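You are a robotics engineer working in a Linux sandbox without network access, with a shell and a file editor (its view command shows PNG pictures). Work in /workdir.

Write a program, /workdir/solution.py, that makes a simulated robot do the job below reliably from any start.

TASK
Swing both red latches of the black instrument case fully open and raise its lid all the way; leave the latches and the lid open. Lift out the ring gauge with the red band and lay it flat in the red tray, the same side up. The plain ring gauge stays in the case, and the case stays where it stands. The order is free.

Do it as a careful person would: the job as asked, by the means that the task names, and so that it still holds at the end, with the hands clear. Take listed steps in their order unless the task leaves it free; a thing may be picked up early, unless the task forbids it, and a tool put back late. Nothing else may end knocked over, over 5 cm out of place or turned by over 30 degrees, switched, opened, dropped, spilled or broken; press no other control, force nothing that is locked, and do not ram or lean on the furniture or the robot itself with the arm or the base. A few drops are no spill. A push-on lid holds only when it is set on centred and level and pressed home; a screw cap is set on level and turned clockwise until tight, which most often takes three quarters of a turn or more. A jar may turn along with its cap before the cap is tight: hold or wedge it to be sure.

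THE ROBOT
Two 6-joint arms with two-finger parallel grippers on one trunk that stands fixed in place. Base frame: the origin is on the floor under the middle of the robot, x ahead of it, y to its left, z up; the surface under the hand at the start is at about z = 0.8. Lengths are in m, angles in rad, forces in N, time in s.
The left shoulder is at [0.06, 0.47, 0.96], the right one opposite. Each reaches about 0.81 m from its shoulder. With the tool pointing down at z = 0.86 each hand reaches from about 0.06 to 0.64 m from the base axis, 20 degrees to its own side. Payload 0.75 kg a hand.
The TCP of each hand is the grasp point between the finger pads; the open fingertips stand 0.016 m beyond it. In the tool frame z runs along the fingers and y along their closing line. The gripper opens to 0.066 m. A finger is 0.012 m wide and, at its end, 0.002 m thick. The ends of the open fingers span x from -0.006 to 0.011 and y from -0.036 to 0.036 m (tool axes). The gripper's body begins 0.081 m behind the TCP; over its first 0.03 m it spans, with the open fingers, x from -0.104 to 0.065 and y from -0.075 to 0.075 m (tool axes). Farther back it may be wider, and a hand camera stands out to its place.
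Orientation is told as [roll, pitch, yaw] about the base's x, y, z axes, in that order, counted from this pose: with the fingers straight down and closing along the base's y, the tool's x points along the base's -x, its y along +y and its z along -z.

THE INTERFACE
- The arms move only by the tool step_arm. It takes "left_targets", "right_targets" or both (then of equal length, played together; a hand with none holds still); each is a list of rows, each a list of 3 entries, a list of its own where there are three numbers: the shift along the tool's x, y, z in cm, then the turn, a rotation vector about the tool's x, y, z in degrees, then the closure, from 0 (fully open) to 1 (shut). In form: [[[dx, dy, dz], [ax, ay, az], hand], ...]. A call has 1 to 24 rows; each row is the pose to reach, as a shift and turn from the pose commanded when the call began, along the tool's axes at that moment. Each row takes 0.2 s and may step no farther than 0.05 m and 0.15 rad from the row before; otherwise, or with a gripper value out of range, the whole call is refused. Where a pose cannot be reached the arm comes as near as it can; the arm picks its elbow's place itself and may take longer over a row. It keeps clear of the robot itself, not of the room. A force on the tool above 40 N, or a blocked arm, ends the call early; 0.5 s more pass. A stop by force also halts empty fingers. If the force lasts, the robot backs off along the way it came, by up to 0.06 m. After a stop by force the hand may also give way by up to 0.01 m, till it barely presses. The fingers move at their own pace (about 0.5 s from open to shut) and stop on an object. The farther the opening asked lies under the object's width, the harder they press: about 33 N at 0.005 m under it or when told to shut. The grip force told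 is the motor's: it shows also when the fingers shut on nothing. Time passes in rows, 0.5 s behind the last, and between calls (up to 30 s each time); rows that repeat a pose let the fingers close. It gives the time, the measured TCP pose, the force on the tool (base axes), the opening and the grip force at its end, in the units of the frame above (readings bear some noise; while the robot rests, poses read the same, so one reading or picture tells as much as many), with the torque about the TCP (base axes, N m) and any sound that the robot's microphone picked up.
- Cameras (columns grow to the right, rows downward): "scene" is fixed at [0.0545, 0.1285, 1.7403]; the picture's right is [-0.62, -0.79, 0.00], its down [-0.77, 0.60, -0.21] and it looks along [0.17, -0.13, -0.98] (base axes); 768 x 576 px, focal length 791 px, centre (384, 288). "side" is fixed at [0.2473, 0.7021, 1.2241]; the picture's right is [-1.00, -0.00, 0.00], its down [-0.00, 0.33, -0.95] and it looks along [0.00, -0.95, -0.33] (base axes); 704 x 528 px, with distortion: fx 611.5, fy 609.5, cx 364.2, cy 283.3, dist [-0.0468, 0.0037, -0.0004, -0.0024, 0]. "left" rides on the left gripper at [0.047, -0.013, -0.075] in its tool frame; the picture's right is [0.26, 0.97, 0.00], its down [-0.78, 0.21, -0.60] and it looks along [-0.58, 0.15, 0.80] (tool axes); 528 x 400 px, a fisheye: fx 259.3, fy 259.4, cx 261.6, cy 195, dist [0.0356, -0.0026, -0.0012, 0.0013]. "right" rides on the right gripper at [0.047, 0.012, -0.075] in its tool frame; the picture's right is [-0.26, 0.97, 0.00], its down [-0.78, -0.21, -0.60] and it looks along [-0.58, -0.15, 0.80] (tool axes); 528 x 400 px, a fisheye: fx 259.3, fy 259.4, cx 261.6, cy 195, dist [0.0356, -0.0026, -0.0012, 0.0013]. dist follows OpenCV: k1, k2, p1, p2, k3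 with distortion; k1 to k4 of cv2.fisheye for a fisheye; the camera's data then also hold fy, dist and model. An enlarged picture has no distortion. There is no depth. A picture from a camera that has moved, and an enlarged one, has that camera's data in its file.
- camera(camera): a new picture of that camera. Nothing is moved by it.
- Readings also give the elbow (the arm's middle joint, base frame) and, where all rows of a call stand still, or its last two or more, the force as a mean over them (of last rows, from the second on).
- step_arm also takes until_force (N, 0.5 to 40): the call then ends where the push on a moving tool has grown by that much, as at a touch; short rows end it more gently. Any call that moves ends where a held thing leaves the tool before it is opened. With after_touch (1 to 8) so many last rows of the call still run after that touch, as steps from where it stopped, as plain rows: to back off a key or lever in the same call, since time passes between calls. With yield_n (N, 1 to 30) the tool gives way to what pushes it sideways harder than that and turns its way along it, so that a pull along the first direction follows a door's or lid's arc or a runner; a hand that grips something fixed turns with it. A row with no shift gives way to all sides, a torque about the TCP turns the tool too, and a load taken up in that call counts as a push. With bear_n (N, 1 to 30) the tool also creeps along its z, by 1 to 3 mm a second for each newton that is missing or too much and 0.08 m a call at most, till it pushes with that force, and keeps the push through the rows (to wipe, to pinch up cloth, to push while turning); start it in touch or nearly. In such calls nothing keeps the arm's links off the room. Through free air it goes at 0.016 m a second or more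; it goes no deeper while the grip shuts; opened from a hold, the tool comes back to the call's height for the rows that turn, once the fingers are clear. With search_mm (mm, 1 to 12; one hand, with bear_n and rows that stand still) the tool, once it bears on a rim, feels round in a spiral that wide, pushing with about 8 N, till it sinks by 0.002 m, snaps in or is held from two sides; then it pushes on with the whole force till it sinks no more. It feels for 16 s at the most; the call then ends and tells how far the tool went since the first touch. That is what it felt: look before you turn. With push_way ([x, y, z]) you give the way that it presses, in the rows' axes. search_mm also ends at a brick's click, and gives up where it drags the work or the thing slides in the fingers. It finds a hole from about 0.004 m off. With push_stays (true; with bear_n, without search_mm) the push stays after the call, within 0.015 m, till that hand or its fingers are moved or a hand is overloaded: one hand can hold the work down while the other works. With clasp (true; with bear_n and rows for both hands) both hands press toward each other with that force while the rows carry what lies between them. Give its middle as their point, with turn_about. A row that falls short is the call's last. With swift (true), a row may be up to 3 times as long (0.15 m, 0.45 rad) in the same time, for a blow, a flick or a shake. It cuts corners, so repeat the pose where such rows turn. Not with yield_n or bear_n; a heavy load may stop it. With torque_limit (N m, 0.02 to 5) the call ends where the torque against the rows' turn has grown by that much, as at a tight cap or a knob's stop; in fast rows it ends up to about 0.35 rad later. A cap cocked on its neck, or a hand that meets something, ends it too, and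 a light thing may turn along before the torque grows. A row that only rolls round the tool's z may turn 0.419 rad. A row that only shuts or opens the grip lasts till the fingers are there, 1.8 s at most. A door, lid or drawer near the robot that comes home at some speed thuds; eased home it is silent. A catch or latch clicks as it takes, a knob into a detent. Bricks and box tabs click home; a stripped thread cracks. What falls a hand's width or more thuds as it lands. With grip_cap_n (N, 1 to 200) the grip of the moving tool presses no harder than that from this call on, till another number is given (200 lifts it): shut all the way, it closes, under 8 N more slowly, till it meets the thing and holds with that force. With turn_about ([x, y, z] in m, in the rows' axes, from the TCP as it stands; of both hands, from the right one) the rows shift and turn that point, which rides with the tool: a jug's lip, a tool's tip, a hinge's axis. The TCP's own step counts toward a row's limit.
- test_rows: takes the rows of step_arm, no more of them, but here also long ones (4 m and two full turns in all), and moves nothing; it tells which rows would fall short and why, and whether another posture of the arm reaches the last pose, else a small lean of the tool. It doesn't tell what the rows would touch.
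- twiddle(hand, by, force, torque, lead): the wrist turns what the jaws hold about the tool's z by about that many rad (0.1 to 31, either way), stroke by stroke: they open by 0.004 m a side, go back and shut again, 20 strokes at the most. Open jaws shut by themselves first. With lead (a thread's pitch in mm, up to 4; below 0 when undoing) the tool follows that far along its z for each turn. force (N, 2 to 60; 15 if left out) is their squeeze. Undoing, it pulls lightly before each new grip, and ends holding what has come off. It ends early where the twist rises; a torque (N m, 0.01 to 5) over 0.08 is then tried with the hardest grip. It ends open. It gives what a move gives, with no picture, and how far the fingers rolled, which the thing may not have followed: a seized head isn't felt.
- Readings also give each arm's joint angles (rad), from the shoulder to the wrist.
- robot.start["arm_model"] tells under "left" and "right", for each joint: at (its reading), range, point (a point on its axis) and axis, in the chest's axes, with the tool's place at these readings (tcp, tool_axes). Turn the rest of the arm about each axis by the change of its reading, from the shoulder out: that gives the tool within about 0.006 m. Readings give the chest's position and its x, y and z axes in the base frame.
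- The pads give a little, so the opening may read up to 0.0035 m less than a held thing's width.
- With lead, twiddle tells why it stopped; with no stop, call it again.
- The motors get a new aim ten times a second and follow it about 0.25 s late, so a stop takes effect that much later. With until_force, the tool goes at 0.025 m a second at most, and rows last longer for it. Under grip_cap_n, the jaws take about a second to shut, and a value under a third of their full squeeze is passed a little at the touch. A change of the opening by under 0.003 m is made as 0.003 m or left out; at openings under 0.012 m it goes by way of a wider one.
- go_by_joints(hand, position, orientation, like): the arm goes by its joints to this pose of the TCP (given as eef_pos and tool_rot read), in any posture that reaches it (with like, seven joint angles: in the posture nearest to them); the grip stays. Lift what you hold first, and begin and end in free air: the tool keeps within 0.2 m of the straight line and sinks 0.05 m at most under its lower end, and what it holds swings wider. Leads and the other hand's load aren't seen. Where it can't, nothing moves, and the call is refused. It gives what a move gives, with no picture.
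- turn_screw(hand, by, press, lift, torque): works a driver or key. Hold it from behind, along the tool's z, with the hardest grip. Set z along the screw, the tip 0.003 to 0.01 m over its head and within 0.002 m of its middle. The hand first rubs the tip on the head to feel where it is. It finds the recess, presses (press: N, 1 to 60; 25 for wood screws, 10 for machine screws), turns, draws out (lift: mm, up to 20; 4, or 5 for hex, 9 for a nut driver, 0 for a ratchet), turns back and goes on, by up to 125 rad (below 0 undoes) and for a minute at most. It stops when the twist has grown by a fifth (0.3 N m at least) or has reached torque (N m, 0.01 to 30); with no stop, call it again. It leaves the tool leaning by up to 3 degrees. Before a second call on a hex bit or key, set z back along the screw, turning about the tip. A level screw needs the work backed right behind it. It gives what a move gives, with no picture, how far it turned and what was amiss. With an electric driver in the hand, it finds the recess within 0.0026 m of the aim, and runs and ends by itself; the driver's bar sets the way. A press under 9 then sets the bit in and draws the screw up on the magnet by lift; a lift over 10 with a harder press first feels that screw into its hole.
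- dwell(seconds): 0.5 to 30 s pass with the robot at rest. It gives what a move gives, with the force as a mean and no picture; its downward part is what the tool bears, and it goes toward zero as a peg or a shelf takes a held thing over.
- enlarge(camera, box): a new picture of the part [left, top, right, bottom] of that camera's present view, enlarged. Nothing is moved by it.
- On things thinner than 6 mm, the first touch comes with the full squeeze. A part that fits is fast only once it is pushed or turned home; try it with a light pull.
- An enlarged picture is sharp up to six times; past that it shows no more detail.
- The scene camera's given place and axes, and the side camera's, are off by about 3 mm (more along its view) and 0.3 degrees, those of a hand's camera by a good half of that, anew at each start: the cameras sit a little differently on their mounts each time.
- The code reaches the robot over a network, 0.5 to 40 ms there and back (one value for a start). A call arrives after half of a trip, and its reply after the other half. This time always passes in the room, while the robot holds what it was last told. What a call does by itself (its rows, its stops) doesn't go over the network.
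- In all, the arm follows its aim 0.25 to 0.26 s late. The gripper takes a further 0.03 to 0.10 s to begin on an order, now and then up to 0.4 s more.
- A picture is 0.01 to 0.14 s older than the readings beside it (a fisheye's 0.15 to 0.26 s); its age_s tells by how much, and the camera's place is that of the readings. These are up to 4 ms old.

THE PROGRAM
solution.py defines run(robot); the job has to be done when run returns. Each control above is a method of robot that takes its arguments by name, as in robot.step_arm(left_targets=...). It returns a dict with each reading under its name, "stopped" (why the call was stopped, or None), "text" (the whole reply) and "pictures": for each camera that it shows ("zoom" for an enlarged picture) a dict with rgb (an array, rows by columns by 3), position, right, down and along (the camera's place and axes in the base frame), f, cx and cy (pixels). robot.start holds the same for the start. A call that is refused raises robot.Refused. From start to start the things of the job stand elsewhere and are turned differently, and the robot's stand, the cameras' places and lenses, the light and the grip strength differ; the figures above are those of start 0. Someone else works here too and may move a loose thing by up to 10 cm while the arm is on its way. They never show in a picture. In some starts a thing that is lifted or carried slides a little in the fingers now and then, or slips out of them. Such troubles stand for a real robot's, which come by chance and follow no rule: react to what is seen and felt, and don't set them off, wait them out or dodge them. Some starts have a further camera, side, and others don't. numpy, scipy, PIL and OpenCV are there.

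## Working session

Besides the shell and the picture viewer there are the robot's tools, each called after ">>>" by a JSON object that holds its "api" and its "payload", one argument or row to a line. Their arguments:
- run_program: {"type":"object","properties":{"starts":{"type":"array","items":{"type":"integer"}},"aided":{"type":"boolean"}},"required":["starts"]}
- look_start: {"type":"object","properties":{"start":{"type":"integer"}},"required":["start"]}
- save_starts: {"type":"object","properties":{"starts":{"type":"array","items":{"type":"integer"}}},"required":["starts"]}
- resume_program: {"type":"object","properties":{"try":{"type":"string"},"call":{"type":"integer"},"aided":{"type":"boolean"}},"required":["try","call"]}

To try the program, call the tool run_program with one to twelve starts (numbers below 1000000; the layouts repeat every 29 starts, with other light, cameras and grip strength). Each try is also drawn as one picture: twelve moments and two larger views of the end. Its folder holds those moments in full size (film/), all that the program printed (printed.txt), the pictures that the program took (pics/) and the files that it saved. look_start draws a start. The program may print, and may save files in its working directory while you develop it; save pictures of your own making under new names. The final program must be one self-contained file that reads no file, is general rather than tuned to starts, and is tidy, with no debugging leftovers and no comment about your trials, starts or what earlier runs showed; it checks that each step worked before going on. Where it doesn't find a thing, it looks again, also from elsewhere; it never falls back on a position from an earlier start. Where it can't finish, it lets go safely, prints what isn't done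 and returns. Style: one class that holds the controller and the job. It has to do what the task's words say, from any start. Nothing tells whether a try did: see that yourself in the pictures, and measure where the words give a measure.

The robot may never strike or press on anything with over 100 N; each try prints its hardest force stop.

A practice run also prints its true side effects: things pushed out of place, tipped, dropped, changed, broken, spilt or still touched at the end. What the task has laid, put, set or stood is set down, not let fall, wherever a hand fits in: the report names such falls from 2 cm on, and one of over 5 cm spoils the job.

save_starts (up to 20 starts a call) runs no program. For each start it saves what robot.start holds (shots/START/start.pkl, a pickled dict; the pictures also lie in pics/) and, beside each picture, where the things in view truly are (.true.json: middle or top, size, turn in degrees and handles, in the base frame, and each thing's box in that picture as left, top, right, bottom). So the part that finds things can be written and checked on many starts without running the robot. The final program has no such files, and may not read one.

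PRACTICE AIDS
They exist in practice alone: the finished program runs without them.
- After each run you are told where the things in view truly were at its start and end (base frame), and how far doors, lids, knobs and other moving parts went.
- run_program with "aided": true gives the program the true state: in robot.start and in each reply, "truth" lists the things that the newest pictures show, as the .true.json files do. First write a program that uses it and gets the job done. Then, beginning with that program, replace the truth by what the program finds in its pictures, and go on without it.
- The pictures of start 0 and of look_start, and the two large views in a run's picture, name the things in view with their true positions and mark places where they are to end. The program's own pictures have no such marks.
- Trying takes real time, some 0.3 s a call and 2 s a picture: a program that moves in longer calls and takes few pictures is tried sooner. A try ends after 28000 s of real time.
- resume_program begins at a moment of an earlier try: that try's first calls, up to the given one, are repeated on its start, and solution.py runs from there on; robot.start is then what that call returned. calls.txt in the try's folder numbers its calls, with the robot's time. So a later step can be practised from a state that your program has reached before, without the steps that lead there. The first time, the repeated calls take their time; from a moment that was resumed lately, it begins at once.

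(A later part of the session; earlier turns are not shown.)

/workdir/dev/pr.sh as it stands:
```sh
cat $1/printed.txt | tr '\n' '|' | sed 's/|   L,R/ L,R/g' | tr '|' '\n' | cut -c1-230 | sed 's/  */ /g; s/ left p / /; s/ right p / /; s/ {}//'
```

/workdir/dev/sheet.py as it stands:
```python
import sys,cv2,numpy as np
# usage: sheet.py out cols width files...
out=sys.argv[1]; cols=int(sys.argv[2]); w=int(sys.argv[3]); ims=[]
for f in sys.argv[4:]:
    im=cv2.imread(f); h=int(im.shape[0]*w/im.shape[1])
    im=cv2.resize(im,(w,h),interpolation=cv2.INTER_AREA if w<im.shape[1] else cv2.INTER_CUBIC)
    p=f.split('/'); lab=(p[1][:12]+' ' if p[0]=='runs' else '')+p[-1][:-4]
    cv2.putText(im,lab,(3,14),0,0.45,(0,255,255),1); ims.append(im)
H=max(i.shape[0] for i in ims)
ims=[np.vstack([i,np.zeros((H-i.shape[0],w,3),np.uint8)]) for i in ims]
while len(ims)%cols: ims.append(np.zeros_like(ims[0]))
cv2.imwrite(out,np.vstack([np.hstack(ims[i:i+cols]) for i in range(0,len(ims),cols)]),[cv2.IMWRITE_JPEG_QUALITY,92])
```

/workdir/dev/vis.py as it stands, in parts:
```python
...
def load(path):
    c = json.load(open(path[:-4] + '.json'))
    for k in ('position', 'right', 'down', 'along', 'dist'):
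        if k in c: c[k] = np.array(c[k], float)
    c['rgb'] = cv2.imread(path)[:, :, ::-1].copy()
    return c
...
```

View /workdir/start0/pics/000_scene.png

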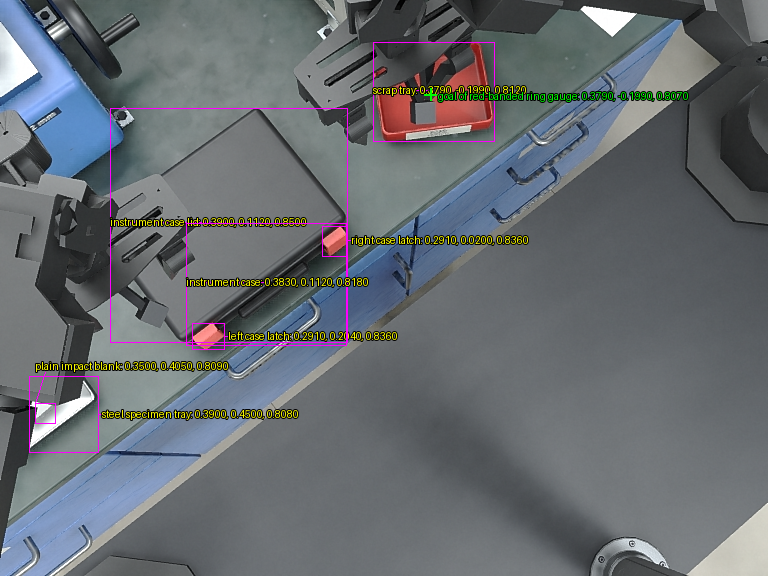

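View /workdir/start0/pics/000_side.png

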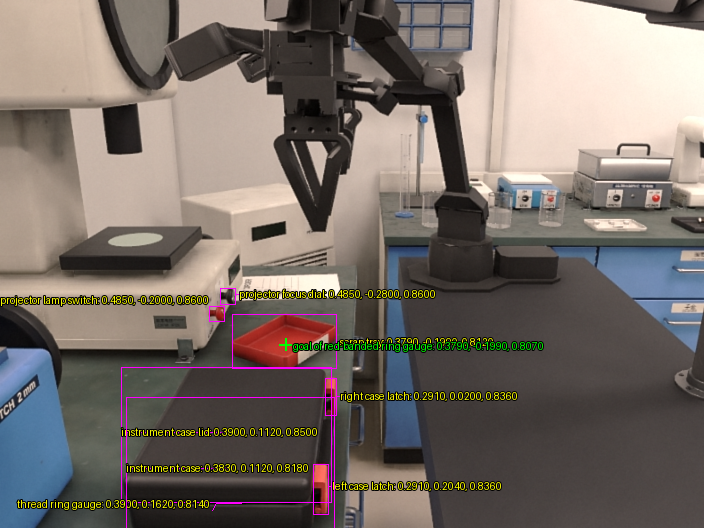

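```bash
cd /workdir; sh dev/pr.sh runs/009_start1 | head -70; ls runs/009_start1 runs/009_start1/pics | head -80; cat shots/1/pics/*scene*.true.json | python3 -c "
import json,sys
for t in json.load(sys.stdin): print(t)" | cut -c1-330
```

```text
 fit [ 1.4 -3.7 3.1 0. -0.6 0.3] rms 0.35
10 closed [0.3915 0.021 0.8596] rot [ -0.3 -22.3 -0.1] cmd-p [ 0.3 3.2 -6.5] F [2.0, -7.6, 9.3] w 0.0275 g 32.9
11 lever [0.3888 0.024 0.8572] rot [0.6 1.2 0.4] cmd-p [ 1.4 0.2 -1.4] F [-18.4, 22.0, -1.3] w 0.0277 g 33.4 L,R,lid 0.0 10.3 -0.0 [0.396, 0.21, 0.819] [0.396, 0.026, 0.819]
13 swing [0.3812 0.022 0.8555] rot [ 0. -12.3 0.3] cmd-p [ 0.6 2.2 -2.7] F [5.7, -14.5, 10.5] w 0.0277 g 33.1 L,R,lid 0.0 24.2 -0.0 [0.396, 0.209, 0.819] [0.397, 0.025, 0.819]
15 swing [0.3724 0.0192 0.851 ] rot [ -0.3 -27.9 0.3] cmd-p [ 1.9 5. -3.3] F [2.8, -13.5, 9.3] w 0.0277 g 33.2 L,R,lid 0.0 40.0 -0.0 [0.396, 0.208, 0.819] [0.398, 0.024, 0.819]
17 swing [0.3655 0.019 0.8446] rot [ -0.8 -42.6 0.4] cmd-p [ 3. 5.2 -3.7] F [0.1, -6.7, 3.1] w 0.0277 g 32.9 L,R,lid 0.0 54.8 -0.0 [0.397, 0.21, 0.819] [0.399, 0.026, 0.819] L,R,lid 0.0 54.9 -0.0 [0.397, 0.21, 0.819
 fit open [ 1.6 1.3 1.2 -0. 55.3 0.1] rms 0.48
27 push [0.3691 0.0203 0.8549] rot [ -0.6 -15.2 0.1] cmd-p [-1.2 1.4 -5.9] F [2.6, -5.4, 6.2] w 0.0015 g 0.1 L,R,lid 0.0 65.3 -0.0 [0.397, 0.21, 0.819] [0.399, 0.026, 0.819]
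29 push [0.3684 0.0194 0.8508] rot [ -0.6 -15.3 0. ] cmd-p [-0.5 2.3 -6.8] F [3.0, -4.9, 5.3] w 0.0015 g 0.1 L,R,lid 0.0 73.7 -0.0 [0.397, 0.21, 0.819] [0.399, 0.026, 0.819]
31 push [0.3683 0.0191 0.8472] rot [ -0.6 -15.3 0. ] cmd-p [-0.4 2.6 -8.2] F [-1.9, 1.3, 8.5] w 0.0018 g 0.3 L,R,lid 0.0 80.0 -0.0 [0.397, 0.21, 0.819] [0.399, 0.026, 0.819] L,R,lid 0.0 80.0 -0.0 [0.397, 0.21, 0.819] 
 fit open [ 3.4 0.5 -0.5 0.1 82.3 0. ] rms 0.62
 fit [ 2.1 -2.8 3.7 0.3 -0.2 0. ] rms 0.35
49 closed [0.3926 0.21 0.8577] rot [ 0.4 -21.6 0. ] cmd-p [ 0.6 0.5 -1.1] F [-6.9, 6.1, 0.4] w 0.0275 g 33.0
50 lever [0.3895 0.213 0.8586] rot [ 1. 2.1 -0.1] cmd-p [ 3.3 -2.5 0.7] F [-17.2, 10.3, -3.2] w 0.0277 g 32.9 L,R,lid 7.8 80.0 -0.0 [0.395, 0.214, 0.821] [0.394, 0.03, 0.821]
52 swing [0.3826 0.2105 0.8548] rot [ 0.9 -11.7 -0.3] cmd-p [1. 0. 1.6] F [7.5, -8.3, 5.7] w 0.0275 g 33.1 L,R,lid 20.9 80.0 -0.0 [0.397, 0.213, 0.819] [0.396, 0.029, 0.819]
54 swing [0.3745 0.2079 0.8503] rot [ 0.8 -27.1 -0.5] cmd-p [0.9 2.6 0.9] F [3.7, -10.5, 3.2] w 0.0275 g 33.2 L,R,lid 35.8 80.0 -0.0 [0.398, 0.213, 0.819] [0.397, 0.029, 0.819]
56 swing [0.3684 0.208 0.8457] rot [ 0.4 -42.3 -0.5] cmd-p [ 0.4 2.5 -1.6] F [1.7, -2.8, 1.0] w 0.0275 g 33.3 L,R,lid 48.9 80.0 -0.0 [0.4, 0.216, 0.82] [0.398, 0.032, 0.82] L,R,lid 48.9 80.0 -0.0 [0.4, 0.216, 0.819] 
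 fit open [ 1.6 4.5 -0.4 -0.2 49.8 -0.2] rms 0.5
66 push [0.373 0.2091 0.8518] rot [ -0.7 -15.4 0.4] cmd-p [-2.5 2.3 -6.3] F [3.0, -0.7, 8.0] w 0.0013 g 0.0 L,R,lid 71.5 80.0 -0.0 [0.4, 0.216, 0.819] [0.398, 0.032, 0.819]
68 push [0.3728 0.2093 0.8475] rot [ -0.7 -15.5 0.3] cmd-p [-2.3 2.1 -7. ] F [2.8, -2.7, 5.6] w 0.0015 g 0.0 L,R,lid 78.5 80.0 -0.0 [0.4, 0.216, 0.819] [0.398, 0.032, 0.819]
70 push [0.3738 0.2086 0.8464] rot [ -0.9 -15.8 0.4] cmd-p [ -3.3 2.8 -10.9] F [1.3, -1.4, 14.5] w 0.0018 g 0.9 L,R,lid 80.0 80.0 -0.0 [0.4, 0.216, 0.819] [0.398, 0.032, 0.819] L,R,lid 80.0 80.0 -0.0 [0.4, 0.216, 0.8
 fit open [ 1.2 1.1 -2.3 0.1 82.4 -1. ] rms 0.56
88 closed [0.3944 0.2132 0.8529] rot [ -0.1 -45. 0.1] cmd-p [ 0.9 0.7 -0. ] F [1.2, -0.8, -0.9] w 0.0238 g 33.5
[0.401891171675598, 0.21276963318329215, 0.8200621894795921]
90 lid3 [0.393 0.2151 0.8537] rot [ 0.6 -41.7 0. ] cmd-p [ 3.4 -1.2 9.1] F [0.8, -2.6, -8.7] w 0.0238 g 32.6 L,R,lid 80.0 80.0 0.1 [0.404, 0.222, 0.819] [0.396, 0.039, 0.819]
92 lid6 [0.394 0.2164 0.8617] rot [ 0.9 -38.4 -0.4] cmd-p [ 4. -2.5 11. ] F [-0.7, -2.4, -10.5] w 0.0238 g 33.4 L,R,lid 80.0 80.0 2.4 [0.403, 0.223, 0.819] [0.396, 0.039, 0.819]
94 lid10 [0.396 0.2172 0.8721] rot [ 1.5 -34. -0.5] cmd-p [ 5. -3.3 13.6] F [-2.7, 2.8, -11.7] w 0.0238 g 33.2 L,R,lid 80.0 80.0 5.4 [0.403, 0.223, 0.819] [0.396, 0.039, 0.819]
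96 lid15 [0.4002 0.2181 0.8859] rot [ 1.7 -28.8 -0.5] cmd-p [ 5.7 -4.2 15.8] F [-2.7, 1.6, -11.7] w 0.0238 g 32.7 L,R,lid 80.0 80.0 9.6 [0.404, 0.223, 0.819] [0.396, 0.039, 0.819]
98 lid20 [0.406 0.2186 0.902 ] rot [ 1.9 -23.7 -0.6] cmd-p [ 6.2 -4.7 15.1] F [-6.1, 5.8, -10.4] w 0.0238 g 32.9 L,R,lid 80.0 80.0 14.6 [0.404, 0.223, 0.819] [0.397, 0.039, 0.819]
100 lid30 [0.4263 0.2184 0.9436] rot [ 0.9 -15.2 0. ] cmd-p [ 2.5 -4.5 2.4] F [-14.2, 12.9, -5.2] w 0.0238 g 32.9 L,R,lid 80.0 80.0 28.5 [0.405, 0.221, 0.819] [0.398, 0.037, 0.819]
104 open [0.4265 0.2184 0.9439] rot [ 0.9 -15.1 0. ] cmd-p [ 2.3 -4.5 2.1] F [0.7, 0.8, 0.1] w 0.0396 g 0.1 L,R,lid 80.0 80.0 28.6 [0.405, 0.221, 0.819] [0.398, 0.037, 0.819] L,R,lid 80.0 80.0 28.6 [0.405, 0.221, 0.8
runs/009_start1:
calls.txt
film
film.png
log.pkl
pics
printed.txt
solution.py

runs/009_start1/pics:
000_left.json
000_left.png
000_right.json
000_right.png
000_scene.json
000_scene.png
000_side.json
000_side.png
005_left.json
005_left.png
006_zoom.json
006_zoom.png
014_scene.json
014_scene.png
016_scene.json
016_scene.png
018_scene.json
018_scene.png
020_scene.json
020_scene.png
024_scene.json
024_scene.png
025_left.json
025_left.png
026_zoom.json
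026_zoom.png
030_scene.json
030_scene.png
032_scene.json
032_scene.png
034_scene.json
034_scene.png
035_zoom.json
035_zoom.png
038_scene.json
038_scene.png
039_left.json
039_left.png
040_zoom.json
040_zoom.png
043_left.json
043_left.png
044_zoom.json
044_zoom.png
055_scene.json
055_scene.png
057_scene.json
057_scene.png
059_scene.json
059_scene.png
061_scene.json
061_scene.png
065_scene.json
065_scene.png
066_left.json
066_left.png
067_zoom.json
067_zoom.png
071_scene.json
071_scene.png
073_scene.json
073_scene.png
075_scene.json
075_scene.png
076_zoom.json
076_zoom.png
079_scene.json
079_scene.png
080_left.json
080_left.png
time_s
things
```

```bash
cd /workdir; python3 -c "
import json,sys,glob
for f in sorted(glob.glob('shots/1/pics/*.true.json')):
  print(f)
  for t in json.load(open(f))['things']: print(t)" | cut -c1-400 | head -40; python3 -c "
import pickle
d=pickle.load(open('shots/1/start.pkl','rb')); print(d.keys()); print(d['arm_model']); print(d['text'][:1500])"
```

```text
shots/1/pics/000_left.true.json
{'name': 'left case latch', 'centre': [0.391, 0.209, 0.836], 'handles': [[0.389, 0.209, 0.85]], 'moves': 'turns', 'axis': [0.0, -1.0, 0.0], 'pivot': [0.396, 0.209, 0.819], 'now': 0.0, 'shut_open': [0.0, 80.0], 'box': [237, 130, 258, 151]}
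{'name': 'right case latch', 'centre': [0.391, 0.025, 0.836], 'handles': [[0.389, 0.025, 0.85]], 'moves': 'turns', 'axis': [0.0, -1.0, 0.0], 'pivot': [0.396, 0.025, 0.819], 'now': 0.0, 'shut_open': [0.0, 80.0], 'box': [119, 109, 147, 129]}
{'name': 'instrument case lid', 'centre': [0.49, 0.117, 0.85], 'handles': [[0.4, 0.117, 0.85]], 'moves': 'turns', 'axis': [0.0, 1.0, 0.0], 'pivot': [0.58, 0.117, 0.836], 'now': -0.0, 'shut_open': [0.0, 100.0], 'box': [110, 116, 263, 240]}
{'name': 'scrap tray', 'centre': [0.412, -0.207, 0.812], 'size': [0.14, 0.11, 0.025], 'yaw': 92.0, 'tilt': 0, 'foot_top_z': [0.8, 0.825], 'box': [-3, 63, 79, 151]}
{'name': 'thread ring gauge', 'centre': [0.49, 0.167, 0.814], 'size': [0.06, 0.06, 0.018], 'yaw': -88.0, 'tilt': 0, 'foot_top_z': [0.805, 0.823]}
{'name': 'instrument case', 'centre': [0.483, 0.117, 0.818], 'size': [0.24, 0.193, 0.036], 'yaw': -90.0, 'tilt': 0, 'foot_top_z': [0.8, 0.836], 'box': [137, 113, 263, 155]}
{'name': 'plain impact blank', 'centre': [0.45, 0.405, 0.809], 'size': [0.055, 0.01, 0.01], 'yaw': -86.0, 'tilt': 0, 'foot_top_z': [0.804, 0.814]}
{'name': 'projector lamp switch', 'centre': [0.585, -0.2, 0.86], 'handles': [[0.581, -0.2, 0.86]], 'moves': 'turns', 'axis': [1.0, 0.0, 0.0], 'pivot': [0.6, -0.2, 0.86], 'now': -0.0, 'shut_open': [0.0, 70.0]}
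{'name': 'plain impact blank', 'centre': [0.49, 0.405, 0.809], 'size': [0.055, 0.01, 0.01], 'yaw': -87.0, 'tilt': 0, 'foot_top_z': [0.804, 0.814], 'box': [324, 199, 338, 209]}
{'name': 'plain impact blank', 'centre': [0.53, 0.405, 0.809], 'size': [0.055, 0.01, 0.01], 'yaw': -88.0, 'tilt': 0, 'foot_top_z': [0.804, 0.814], 'box': [316, 215, 340, 225]}
shots/1/pics/000_right.true.json
{'name': 'left case latch', 'centre': [0.391, 0.209, 0.836], 'handles': [[0.389, 0.209, 0.85]], 'moves': 'turns', 'axis': [0.0, -1.0, 0.0], 'pivot': [0.396, 0.209, 0.819], 'now': 0.0, 'shut_open': [0.0, 80.0], 'box': [427, 92, 455, 114]}
{'name': 'right case latch', 'centre': [0.391, 0.025, 0.836], 'handles': [[0.389, 0.025, 0.85]], 'moves': 'turns', 'axis': [0.0, -1.0, 0.0], 'pivot': [0.396, 0.025, 0.819], 'now': 0.0, 'shut_open': [0.0, 80.0], 'box': [322, 107, 345, 128]}
{'name': 'instrument case lid', 'centre': [0.49, 0.117, 0.85], 'handles': [[0.4, 0.117, 0.85]], 'moves': 'turns', 'axis': [0.0, 1.0, 0.0], 'pivot': [0.58, 0.117, 0.836], 'now': -0.0, 'shut_open': [0.0, 100.0], 'box': [316, 92, 466, 220]}
{'name': 'scrap tray', 'centre': [0.412, -0.207, 0.812], 'size': [0.14, 0.11, 0.025], 'yaw': 92.0, 'tilt': 0, 'foot_top_z': [0.8, 0.825], 'box': [146, 108, 243, 183]}
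{'name': 'thread ring gauge', 'centre': [0.49, 0.167, 0.814], 'size': [0.06, 0.06, 0.018], 'yaw': -88.0, 'tilt': 0, 'foot_top_z': [0.805, 0.823]}
{'name': 'instrument case', 'centre': [0.483, 0.117, 0.818], 'size': [0.24, 0.193, 0.036], 'yaw': -90.0, 'tilt': 0, 'foot_top_z': [0.8, 0.836], 'box': [313, 89, 442, 205]}
{'name': 'plain impact blank', 'centre': [0.45, 0.405, 0.809], 'size': [0.055, 0.01, 0.01], 'yaw': -86.0, 'tilt': 0, 'foot_top_z': [0.804, 0.814], 'box': [494, 109, 519, 129]}
{'name': 'projector lamp switch', 'centre': [0.585, -0.2, 0.86], 'handles': [[0.581, -0.2, 0.86]], 'moves': 'turns', 'axis': [1.0, 0.0, 0.0], 'pivot': [0.6, -0.2, 0.86], 'now': -0.0, 'shut_open': [0.0, 70.0], 'box': [220, 231, 233, 245]}
{'name': 'plain impact blank', 'centre': [0.49, 0.405, 0.809], 'size': [0.055, 0.01, 0.01], 'yaw': -87.0, 'tilt': 0, 'foot_top_z': [0.804, 0.814]}
{'name': 'plain impact blank', 'centre': [0.53, 0.405, 0.809], 'size': [0.055, 0.01, 0.01], 'yaw': -88.0, 'tilt': 0, 'foot_top_z': [0.804, 0.814]}
shots/1/pics/000_scene.true.json
{'name': 'left case latch', 'centre': [0.391, 0.209, 0.836], 'handles': [[0.389, 0.209, 0.85]], 'moves': 'turns', 'axis': [0.0, -1.0, 0.0], 'pivot': [0.396, 0.209, 0.819], 'now': 0.0, 'shut_open': [0.0, 80.0], 'box': [525, 352, 553, 365]}
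{'name': 'right case latch', 'centre': [0.391, 0.025, 0.836], 'handles': [[0.389, 0.025, 0.85]], 'moves': 'turns', 'axis': [0.0, -1.0, 0.0], 'pivot': [0.396, 0.025, 0.819], 'now': 0.0, 'shut_open': [0.0, 80.0], 'box': [391, 330, 413, 342]}
{'name': 'instrument case lid', 'centre': [0.49, 0.117, 0.85], 'handles': [[0.4, 0.117, 0.85]], 'moves': 'turns', 'axis': [0.0, 1.0, 0.0], 'pivot': [0.58, 0.117, 0.836], 'now': -0.0, 'shut_open': [0.0, 100.0], 'box': [359, 338, 562, 508]}
{'name': 'scrap tray', 'centre': [0.412, -0.207, 0.812], 'size': [0.14, 0.11, 0.025], 'yaw': 92.0, 'tilt': 0, 'foot_top_z': [0.8, 0.825], 'box': [175, 281, 290, 373]}
{'name': 'thread ring gauge', 'centre': [0.49, 0.167, 0.814], 'size': [0.06, 0.06, 0.018], 'yaw': -88.0, 'tilt': 0, 'foot_top_z': [0.805, 0.823]}
{'name': 'instrument case', 'centre': [0.483, 0.117, 0.818], 'size': [0.24, 0.193, 0.036], 'yaw': -90.0, 'tilt': 0, 'foot_top_z': [0.8, 0.836], 'box': [432, 340, 506, 357]}
{'name': 'plain impact blank', 'centre': [0.45, 0.405, 0.809], 'size': [0.055, 0.01, 0.01], 'yaw': -86.0, 'tilt': 0, 'foot_top_z': [0.804, 0.814], 'box': [653, 422, 697, 433]}
{'name': 'projector lamp switch', 'centre': [0.585, -0.2, 0.86], 'handles': [[0.581, -0.2, 0.86]], 'moves': 'turns', 'axis': [1.0, 0.0, 0.0], 'pivot': [0.6, -0.2, 0.86], 'now': -0.0, 'shut_open': [0.0, 70.0], 'box': [193, 448, 213, 468]}
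{'name': 'plain impact blank', 'centre': [0.49, 0.405, 0.809], 'size': [0.055, 0.01, 0.01], 'yaw': -87.0, 'tilt': 0, 'foot_top_z': [0.804, 0.814], 'box': [651, 451, 695, 464]}
{'name': 'plain impact blank', 'centre': [0.53, 0.405, 0.809], 'size': [0.055, 0.01, 0.01], 'yaw': -88.0, 'tilt': 0, 'foot_top_z': [0.804, 0.814], 'box': [648, 482, 693, 495]}
shots/1/pics/000_side.true.json
{'name': 'left case latch', 'centre': [0.391, 0.209, 0.836], 'handles': [[0.389, 0.209, 0.85]], 'moves': 'turns', 'axis': [0.0, -1.0, 0.0], 'pivot': [0.396, 0.209, 0.819], 'now': 0.0, 'shut_open': [0.0, 80.0], 'box': [323, 468, 336, 518]}
{'name': 'right case latch', 'centre': [0.391, 0.025, 0.836], 'handles': [[0.389, 0.025, 0.85]], 'moves': 'turns', 'axis': [0.0, -1.0, 0.0], 'pivot': [0.396, 0.025, 0.819], 'now': 0.0, 'shut_open': [0.0, 80.0], 'box': [321, 382, 332, 420]}
{'name': 'instrument case lid', 'centre': [0.49, 0.117, 0.85], 'handles': [[0.4, 0.117, 0.85]], 'moves': 'turns', 'axis': [0.0, 1.0, 0.0], 'pivot': [0.58, 0.117, 0.836], 'now': -0.0, 'shut_open': [0.0, 100.0], 'box': [123, 373, 330, 516]}
{'name': 'scrap tray', 'centre': [0.412, -0.207, 0.812], 'size': [0.14, 0.11, 0.025], 'yaw': 92.0, 'tilt': 0, 'foot_top_z': [0.8, 0.825], 'box': [277, 322, 350, 371]}
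{'name': 'thread ring gauge', 'centre': [0.49, 0.167, 0.814], 'size': [0.06, 0.06, 0.018], 'yaw': -88.0, 'tilt': 0, 'foot_top_z': [0.805, 0.823], 'box': [217, 509, 250, 513]}
{'name': 'instrument case', 'centre': [0.483, 0.117, 0.818], 'size': [0.24, 0.193, 0.036], 'yaw': -90.0, 'tilt': 0, 'foot_top_z': [0.8, 0.836], 'box': [128, 406, 335, 549]}
dict_keys(['stopped', 'text', 'time', 'left_eef_pos', 'left_tool_rot', 'left_force', 'left_moment', 'left_width', 'left_grip_force', 'left_joint angles', 'left_elbow', 'right_eef_pos', 'right_tool_rot', 'right_force', 'right_moment', 'right_width', 'right_grip_force', 'right_joint angles', 'right_elbow', 'chest position', 'chest axes', 'pictures', 'arm_model'])
{'left': {'at': [0.85696, -0.00559, 0.0, 1.36764, 0.00175, 1.79106, 0.85643], 'range': [[-3.05433, 3.05433], [-1.81514, 1.22173], [0.0, 0.0], [0.03491, 3.10669], [-3.05433, 3.05433], [-1.8326, 2.19911], [-3.05433, 3.05433]], 'point': [[0.06, 0.47, -0.048], [0.06, 0.47, 0.0], [0.06, 0.47, 0.0], [0.0979, 0.4263, 0.3003], [0.226, 0.2784, 0.3418], [0.29, 0.2044, 0.3625], [0.2891, 0.2052, 0.2578]], 'axis': [[0.0, 0.0, -1.0], [0.7558, 0.6548, 0.0], [0.0, 0.0, 0.0], [0.7558, 0.6548, 0.0], [-0.6405, 0.7394, -0.2072], [0.7561, 0.6545, -0.0017], [0.0089, -0.0076, 0.9999]], 'slides': [False, False, False, False, False, False, False], 'tcp': [0.2884, 0.206, 0.1628], 'tool_axes': [[-1.0, 0.0001, 0.0081], [0.0002, 1.0, 0.0076], [-0.0081, 0.0076, -0.9999]]}, 'right': {'at': [1.0746, 0.5702, 0.0, 0.51156, 0.00087, 2.0738, 1.0732], 'range': [[-3.05433, 3.05433], [-1.81514, 1.22173], [0.0, 0.0], [0.03491, 3.10669], [-3.05433, 3.05433], [-1.8326, 2.19911], [-3.05433, 3.05433]], 'point': [[0.06, -0.47, -0.0481], [0.06, -0.47, 0.0], [0.06, -0.47, 0.0], [0.161, -0.2835, 0.2204], [0.245, -0.1282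, 0.3143], [0.287, -0.0506, 0.3613], [0.2863, -0.0519, 0.2566]], 'axis': [[0.0, 0.0, 1.0], [-0.8794, 0.4761, 0.0], [0.0, 0.0, 0.0], [-0.8794, 0.4761, 0.0], [0.4203, 0.7764, 0.4697], [-0.8796, 0.4757, 0.0007], [-0.0074, -0.0121, -0.9999]], 'slides': [False, False, False, False, False, False, False], 'tcp': [0.2857, -0.053, 0.1616], 'tool_axes': [[-1.0, -0.001, 0.0066], [-0.0011, 0.9999, -0.0121], [-0.0066, -0.0121, -0.9999]]}}
time: 0.0
left_eef_pos: [0.2885, 0.2058, 1.1229]
left_tool_rot: [0.007, 0.009, 0.0]
left_force: [0.1, -0.2, 1.3]
left_moment: [-0.01, 0.0, -0.02]
left_width: 0.066
left_grip_force: 0.1
left_joint angles: [0.857, -0.005, 0.0, 1.368, 0.002, 1.791, 0.857]
left_elbow: [0.0981, 0.4261, 1.2601]
right_eef_pos: [0.2857, -0.0531, 1.1215]
right_tool_rot: [-0.012, 0.007, 0.002]
right_force: [0.8, 2.2, 1.3]
right_moment: [-0.02, 0.06, 0.0]
right_width: 0.066
right_grip_force: 0.0
right_joint angles: [1.075, 0.571, 0.0, 0.511, 0.0, 2.073, 1.073]
right_elbow: [0.1609, -0.2831, 1.1799]
chest position: [0.0001, -0.0001, 0.96]
chest axes: [[1.0, 0.0, 0.0], [0.0, 1.0, 0.0], [0.0, 0.0, 1.0]]
```

View /workdir/runs/009_start1/film.png

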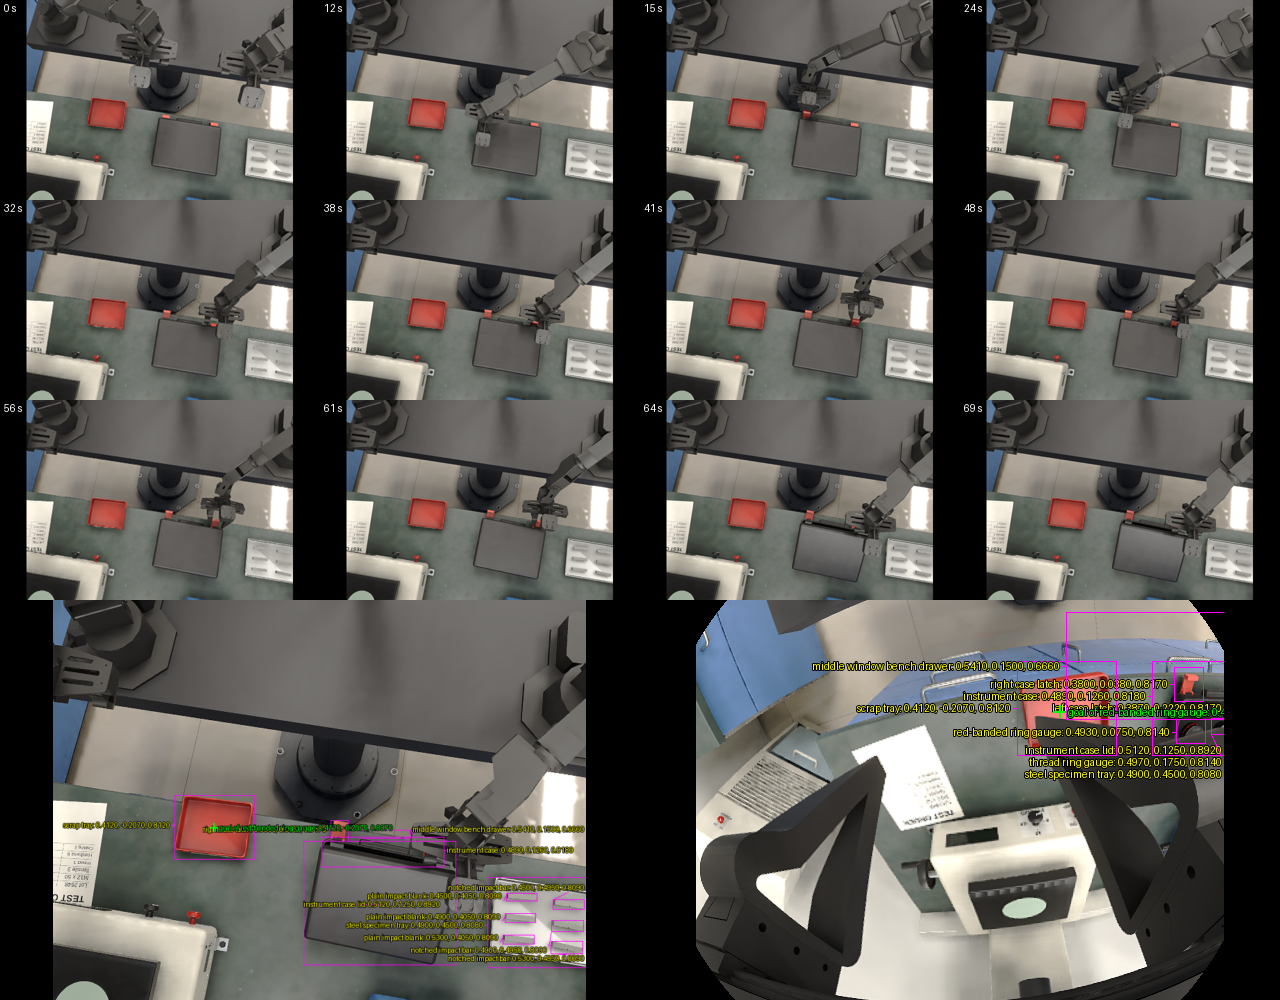

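```bash
cd /workdir; python3 -c "
import pickle,json,glob,numpy as np
for s in range(29):
  d=pickle.load(open(f'shots/{s}/start.pkl','rb')); c=d['pictures']['scene']
  T={}
  for f in glob.glob(f'shots/{s}/pics/*.true.json'):
    for t in json.load(open(f))['things']: T[t['name']]=t
  g=lambda n,k='centre':np.round(T[n][k][:2],2).tolist() if n in T else None
  print(s,np.round(c['position'],2).tolist(),'L',np.round(d['left_eef_pos'],2).tolist(),'R',np.round(d['right_eef_pos'],2).tolist(),'tray',g('scrap tray'),T['scrap tray']['yaw'],'lamp',g('projector lamp switch'),'red',g('red-banded ring gauge'))
" | tr -d ' '; python3 dev/sheet.py /tmp/s.jpg 5 330 $(for s in 0 1 3 4 5 8 9 10 11 14 16 17 18 19 20 22 23 25 27 28; do echo shots/$s/pics/000_side.png; done)
```

```text
0[0.05,0.13,1.74]L[0.28,0.21,1.12]R[0.28,-0.06,1.12]tray[0.38,-0.2]-120.0lamp[0.48,-0.2]redNone
1[0.53,0.03,1.76]L[0.29,0.21,1.12]R[0.29,-0.05,1.12]tray[0.41,-0.21]92.0lamp[0.58,-0.2]redNone
2[0.51,-0.09,1.83]L[0.3,0.18,1.12]R[0.3,-0.47,1.16]tray[0.45,-0.16]-34.0lampNoneredNone
3[0.47,-0.37,1.74]L[0.28,0.09,1.12]R[0.26,-0.13,1.15]tray[0.46,-0.28]87.0lamp[0.54,-0.2]red[0.44,-0.08]
4[0.43,-0.05,1.86]L[0.32,0.28,1.12]R[0.3,-0.47,1.16]tray[0.42,-0.18]168.0lampNoneredNone
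5[0.56,-0.03,1.76]L[0.28,0.08,1.12]R[0.3,-0.2,1.12]tray[0.44,-0.36]-179.0lamp[0.54,-0.25]redNone
6[0.54,-0.3,2.13]L[0.28,0.09,1.12]R[0.31,-0.17,1.12]tray[0.42,-0.31]56.0lamp[0.54,-0.2]redNone
7[0.51,-0.51,2.06]L[0.27,0.1,1.12]R[0.26,-0.12,1.12]tray[0.39,-0.28]-11.0lamp[0.54,-0.2]red[0.44,-0.06]
8[0.79,-0.0,2.19]L[0.33,0.37,1.12]R[0.3,-0.47,1.16]tray[0.46,-0.0]-71.0lampNonered[0.49,0.16]
9[0.53,-0.0,1.77]L[0.27,0.11,1.12]R[0.27,-0.11,1.12]tray[0.5,-0.2]-19.0lampNonered[0.44,-0.04]
10[0.36,-0.01,1.8]L[0.26,0.12,1.12]R[0.27,-0.1,1.12]tray[0.36,-0.27]-16.0lamp[0.48,-0.15]redNone
11[0.49,-0.04,1.78]L[0.27,0.11,1.12]R[0.28,-0.09,1.12]tray[0.45,-0.22]72.0lamp[0.58,-0.2]redNone
12[0.49,-0.13,1.77]L[0.26,0.12,1.12]R[0.27,-0.1,1.12]tray[0.44,-0.2]46.0lamp[0.58,-0.15]redNone
13[0.36,-0.31,1.83]L[0.28,0.22,1.12]R[0.3,-0.47,1.16]tray[0.38,-0.18]114.0lampNoneredNone
14[0.57,-0.01,1.87]L[0.3,0.29,1.17]R[0.3,-0.47,1.16]tray[0.5,-0.16]-94.0lampNonered[0.49,0.16]
15[-0.0,-0.18,1.72]L[0.31,0.16,1.12]R[0.31,-0.17,1.12]tray[0.39,-0.21]-136.0lamp[0.54,-0.2]redNone
16[0.59,-0.09,1.72]L[0.29,0.05,1.12]R[0.29,-0.2,1.12]tray[0.44,-0.25]-1.0lamp[0.54,-0.2]red[0.44,-0.11]
17[0.35,-0.06,1.73]L[0.29,0.21,1.12]R[0.29,-0.04,1.12]tray[0.38,-0.08]179.0lamp[0.54,-0.15]redNone
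18[0.51,-0.04,1.75]L[0.26,0.12,1.12]R[0.28,-0.08,1.12]tray[0.49,-0.18]-87.0lamp[0.54,-0.25]redNone
19[0.34,-0.07,1.81]L[0.26,0.12,1.12]R[0.31,-0.17,1.12]tray[0.46,-0.28]132.0lamp[0.54,-0.2]red[0.48,-0.03]
20[0.53,-0.1,1.75]L[0.29,0.04,1.12]R[0.31,-0.17,1.12]tray[0.36,-0.26]-92.0lamp[0.54,-0.2]redNone
21[0.58,-0.18,1.83]L[0.28,0.22,1.12]R[0.3,-0.47,1.16]tray[0.42,-0.15]24.0lampNonered[0.44,0.11]
22[0.57,-0.18,1.75]L[0.27,0.12,1.12]R[0.27,-0.11,1.12]tray[0.46,-0.22]7.0lamp[0.58,-0.25]redNone
23[0.36,-0.08,1.8]L[0.27,0.11,1.12]R[0.26,-0.13,1.12]tray[0.36,-0.28]-94.0lamp[0.48,-0.15]red[0.39,-0.02]
24[0.5,-0.29,1.72]L[0.26,0.13,1.12]R[0.26,-0.12,1.12]tray[0.4,-0.2]-89.0lamp[0.54,-0.15]redNone
25[0.41,0.08,1.93]L[0.4,0.47,1.12]R[0.33,-0.26,1.12]tray[0.38,-0.32]86.0lamp[0.48,-0.25]redNone
26[0.42,0.11,1.78]L[0.29,0.2,1.12]R[0.28,-0.08,1.12]tray[0.45,-0.28]-21.0lamp[0.54,-0.3]redNone
27[0.36,-0.32,1.8]L[0.28,0.06,1.12]R[0.32,-0.27,1.12]tray[0.5,-0.33]135.0lamp[0.58,-0.25]redNone
28[0.52,-0.13,1.78]L[0.29,0.06,1.12]R[0.3,-0.18,1.12]tray[0.41,-0.33]160.0lamp[0.48,-0.2]redNone
```

View /tmp/s.jpg

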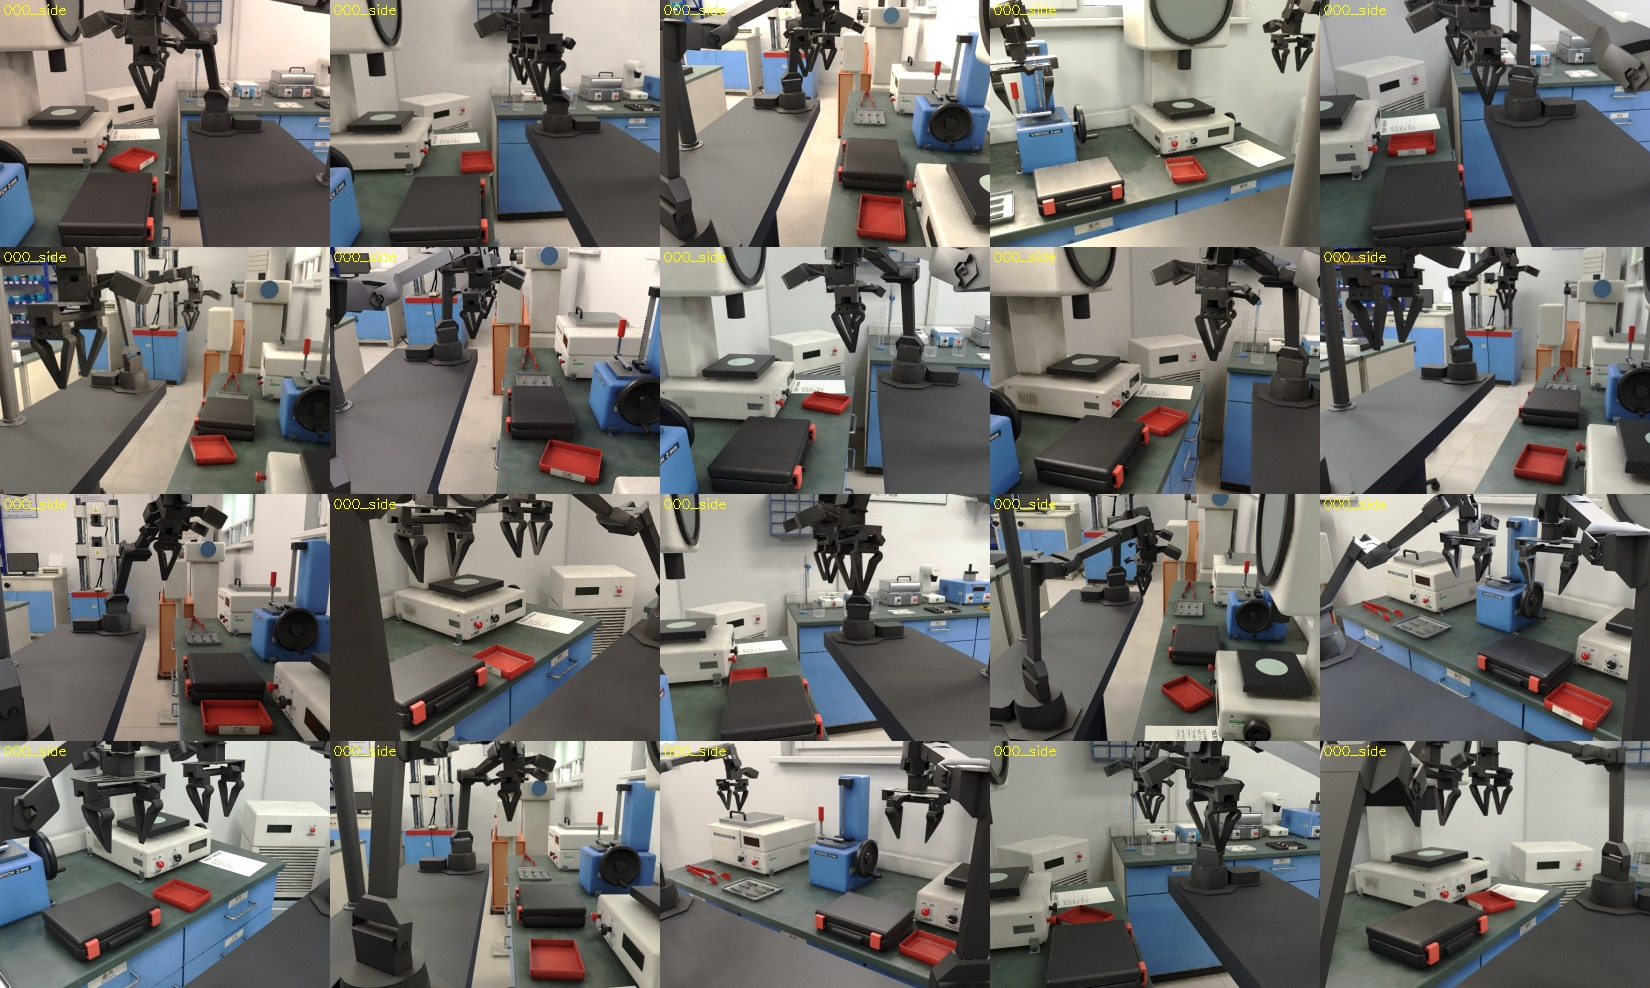

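```bash
cd /workdir; python3 -c "
import pickle,numpy as np
L=pickle.load(open('runs/009_start1/log.pkl','rb'))
for e in L[8:22]:
  r=e['r']; t={x['name']:x for x in r.get('truth',[])}
  print(e['n'],e['name'],r.get('time'),len(t),t.get('right case latch',{}).get('now'))
print([k for k in L[5]['r']]); print([k for k in L[4]['r']]); print([k for k in L[3]['r']])
"; head -20 runs/009_start1/calls.txt | cut -c1-250; cat runs/009_start1/pics/006_zoom.json; cat runs/009_start1/pics/005_left.json; ls runs/009_start1/film
```

```text
9 step 9.4 13 0.0
10 step 10.3 13 0.0
11 step 12.0 13 10.2
12 camera None 13 10.3
13 step 13.2 13 24.2
14 camera None 13 24.2
15 step 14.3 13 40.0
16 camera None 13 40.0
17 step 15.4 13 54.8
18 camera None 13 54.8
19 step 17.2 13 54.9
20 step 17.9 13 54.9
21 step 19.2 13 54.9
22 camera None 13 54.9
['stopped', 'time', 'left_eef_pos', 'left_tool_rot', 'left_force', 'left_moment', 'left_width', 'left_grip_force', 'left_joint angles', 'left_elbow', 'right_eef_pos', 'right_tool_rot', 'right_force', 'right_moment', 'right_width', 'right_grip_force', 'right_joint angles', 'right_elbow', "left joints allow a turn about the tool's z of", 'chest position', 'chest axes', 'truth']
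['stopped', '3.14 times; it has an f, cx and cy of its own', 'truth']
['stopped', 'taken', 'truth']
1 2.6 s step_arm
2 5.3 s step_arm
3 6.0 s step_arm
4 6.0 s camera
5 6.0 s enlarge
6 7.3 s step_arm
7 8.0 s step_arm
8 8.7 s step_arm
9 9.4 s step_arm
10 10.3 s step_arm
11 12.0 s step_arm
12 12.1 s camera
13 13.2 s step_arm
14 13.2 s camera
15 14.3 s step_arm
16 14.3 s camera
17 15.4 s step_arm
18 15.4 s camera
19 17.2 s step_arm
20 17.9 s step_arm
{"position": [0.3099, 0.0117, 0.947], "right": [-0.2386, 0.9665, -0.0939], "down": [0.4974, 0.2048, 0.843], "along": [0.834, 0.1544, -0.5296], "f": 814.6, "cx": 239.0, "cy": 600.0, "age_s": 0.178}{"position": [0.3099, 0.0117, 0.9471], "right": [-0.2386, 0.9665, -0.0939], "down": [0.4974, 0.2048, 0.843], "along": [0.834, 0.1544, -0.5296], "f": 259.3, "cx": 261.6, "cy": 195.0, "fy": 259.4, "dist": [0.0356, -0.0026, -0.0012, 0.0013], "model": "fisheye", "age_s": 0.191}00_0s.png
01_12s.png
02_15s.png
03_24s.png
04_32s.png
05_38s.png
06_41s.png
07_48s.png
08_56s.png
09_61s.png
10_64s.png
11_69s.png
```

```bash
cd /workdir; ls runs/009_start1/pics/*.png | tail -22; python3 dev/sheet.py /tmp/s.jpg 3 520 runs/009_start1/pics/005_left.png runs/009_start1/pics/006_zoom.png runs/009_start1/pics/040_zoom.png $(ls runs/009_start1/pics/*left.png | tail -2) $(ls runs/009_start1/pics/*zoom.png | tail -1)
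```

```text
runs/009_start1/pics/066_left.png
runs/009_start1/pics/067_zoom.png
runs/009_start1/pics/071_scene.png
runs/009_start1/pics/073_scene.png
runs/009_start1/pics/075_scene.png
runs/009_start1/pics/076_zoom.png
runs/009_start1/pics/079_scene.png
runs/009_start1/pics/080_left.png
runs/009_start1/pics/081_zoom.png
runs/009_start1/pics/091_zoom.png
runs/009_start1/pics/092_left.png
runs/009_start1/pics/094_zoom.png
runs/009_start1/pics/096_scene.png
runs/009_start1/pics/098_scene.png
runs/009_start1/pics/100_scene.png
runs/009_start1/pics/102_scene.png
runs/009_start1/pics/104_scene.png
runs/009_start1/pics/106_scene.png
runs/009_start1/pics/107_zoom.png
runs/009_start1/pics/108_left.png
runs/009_start1/pics/110_scene.png
runs/009_start1/pics/112_scene.png
```

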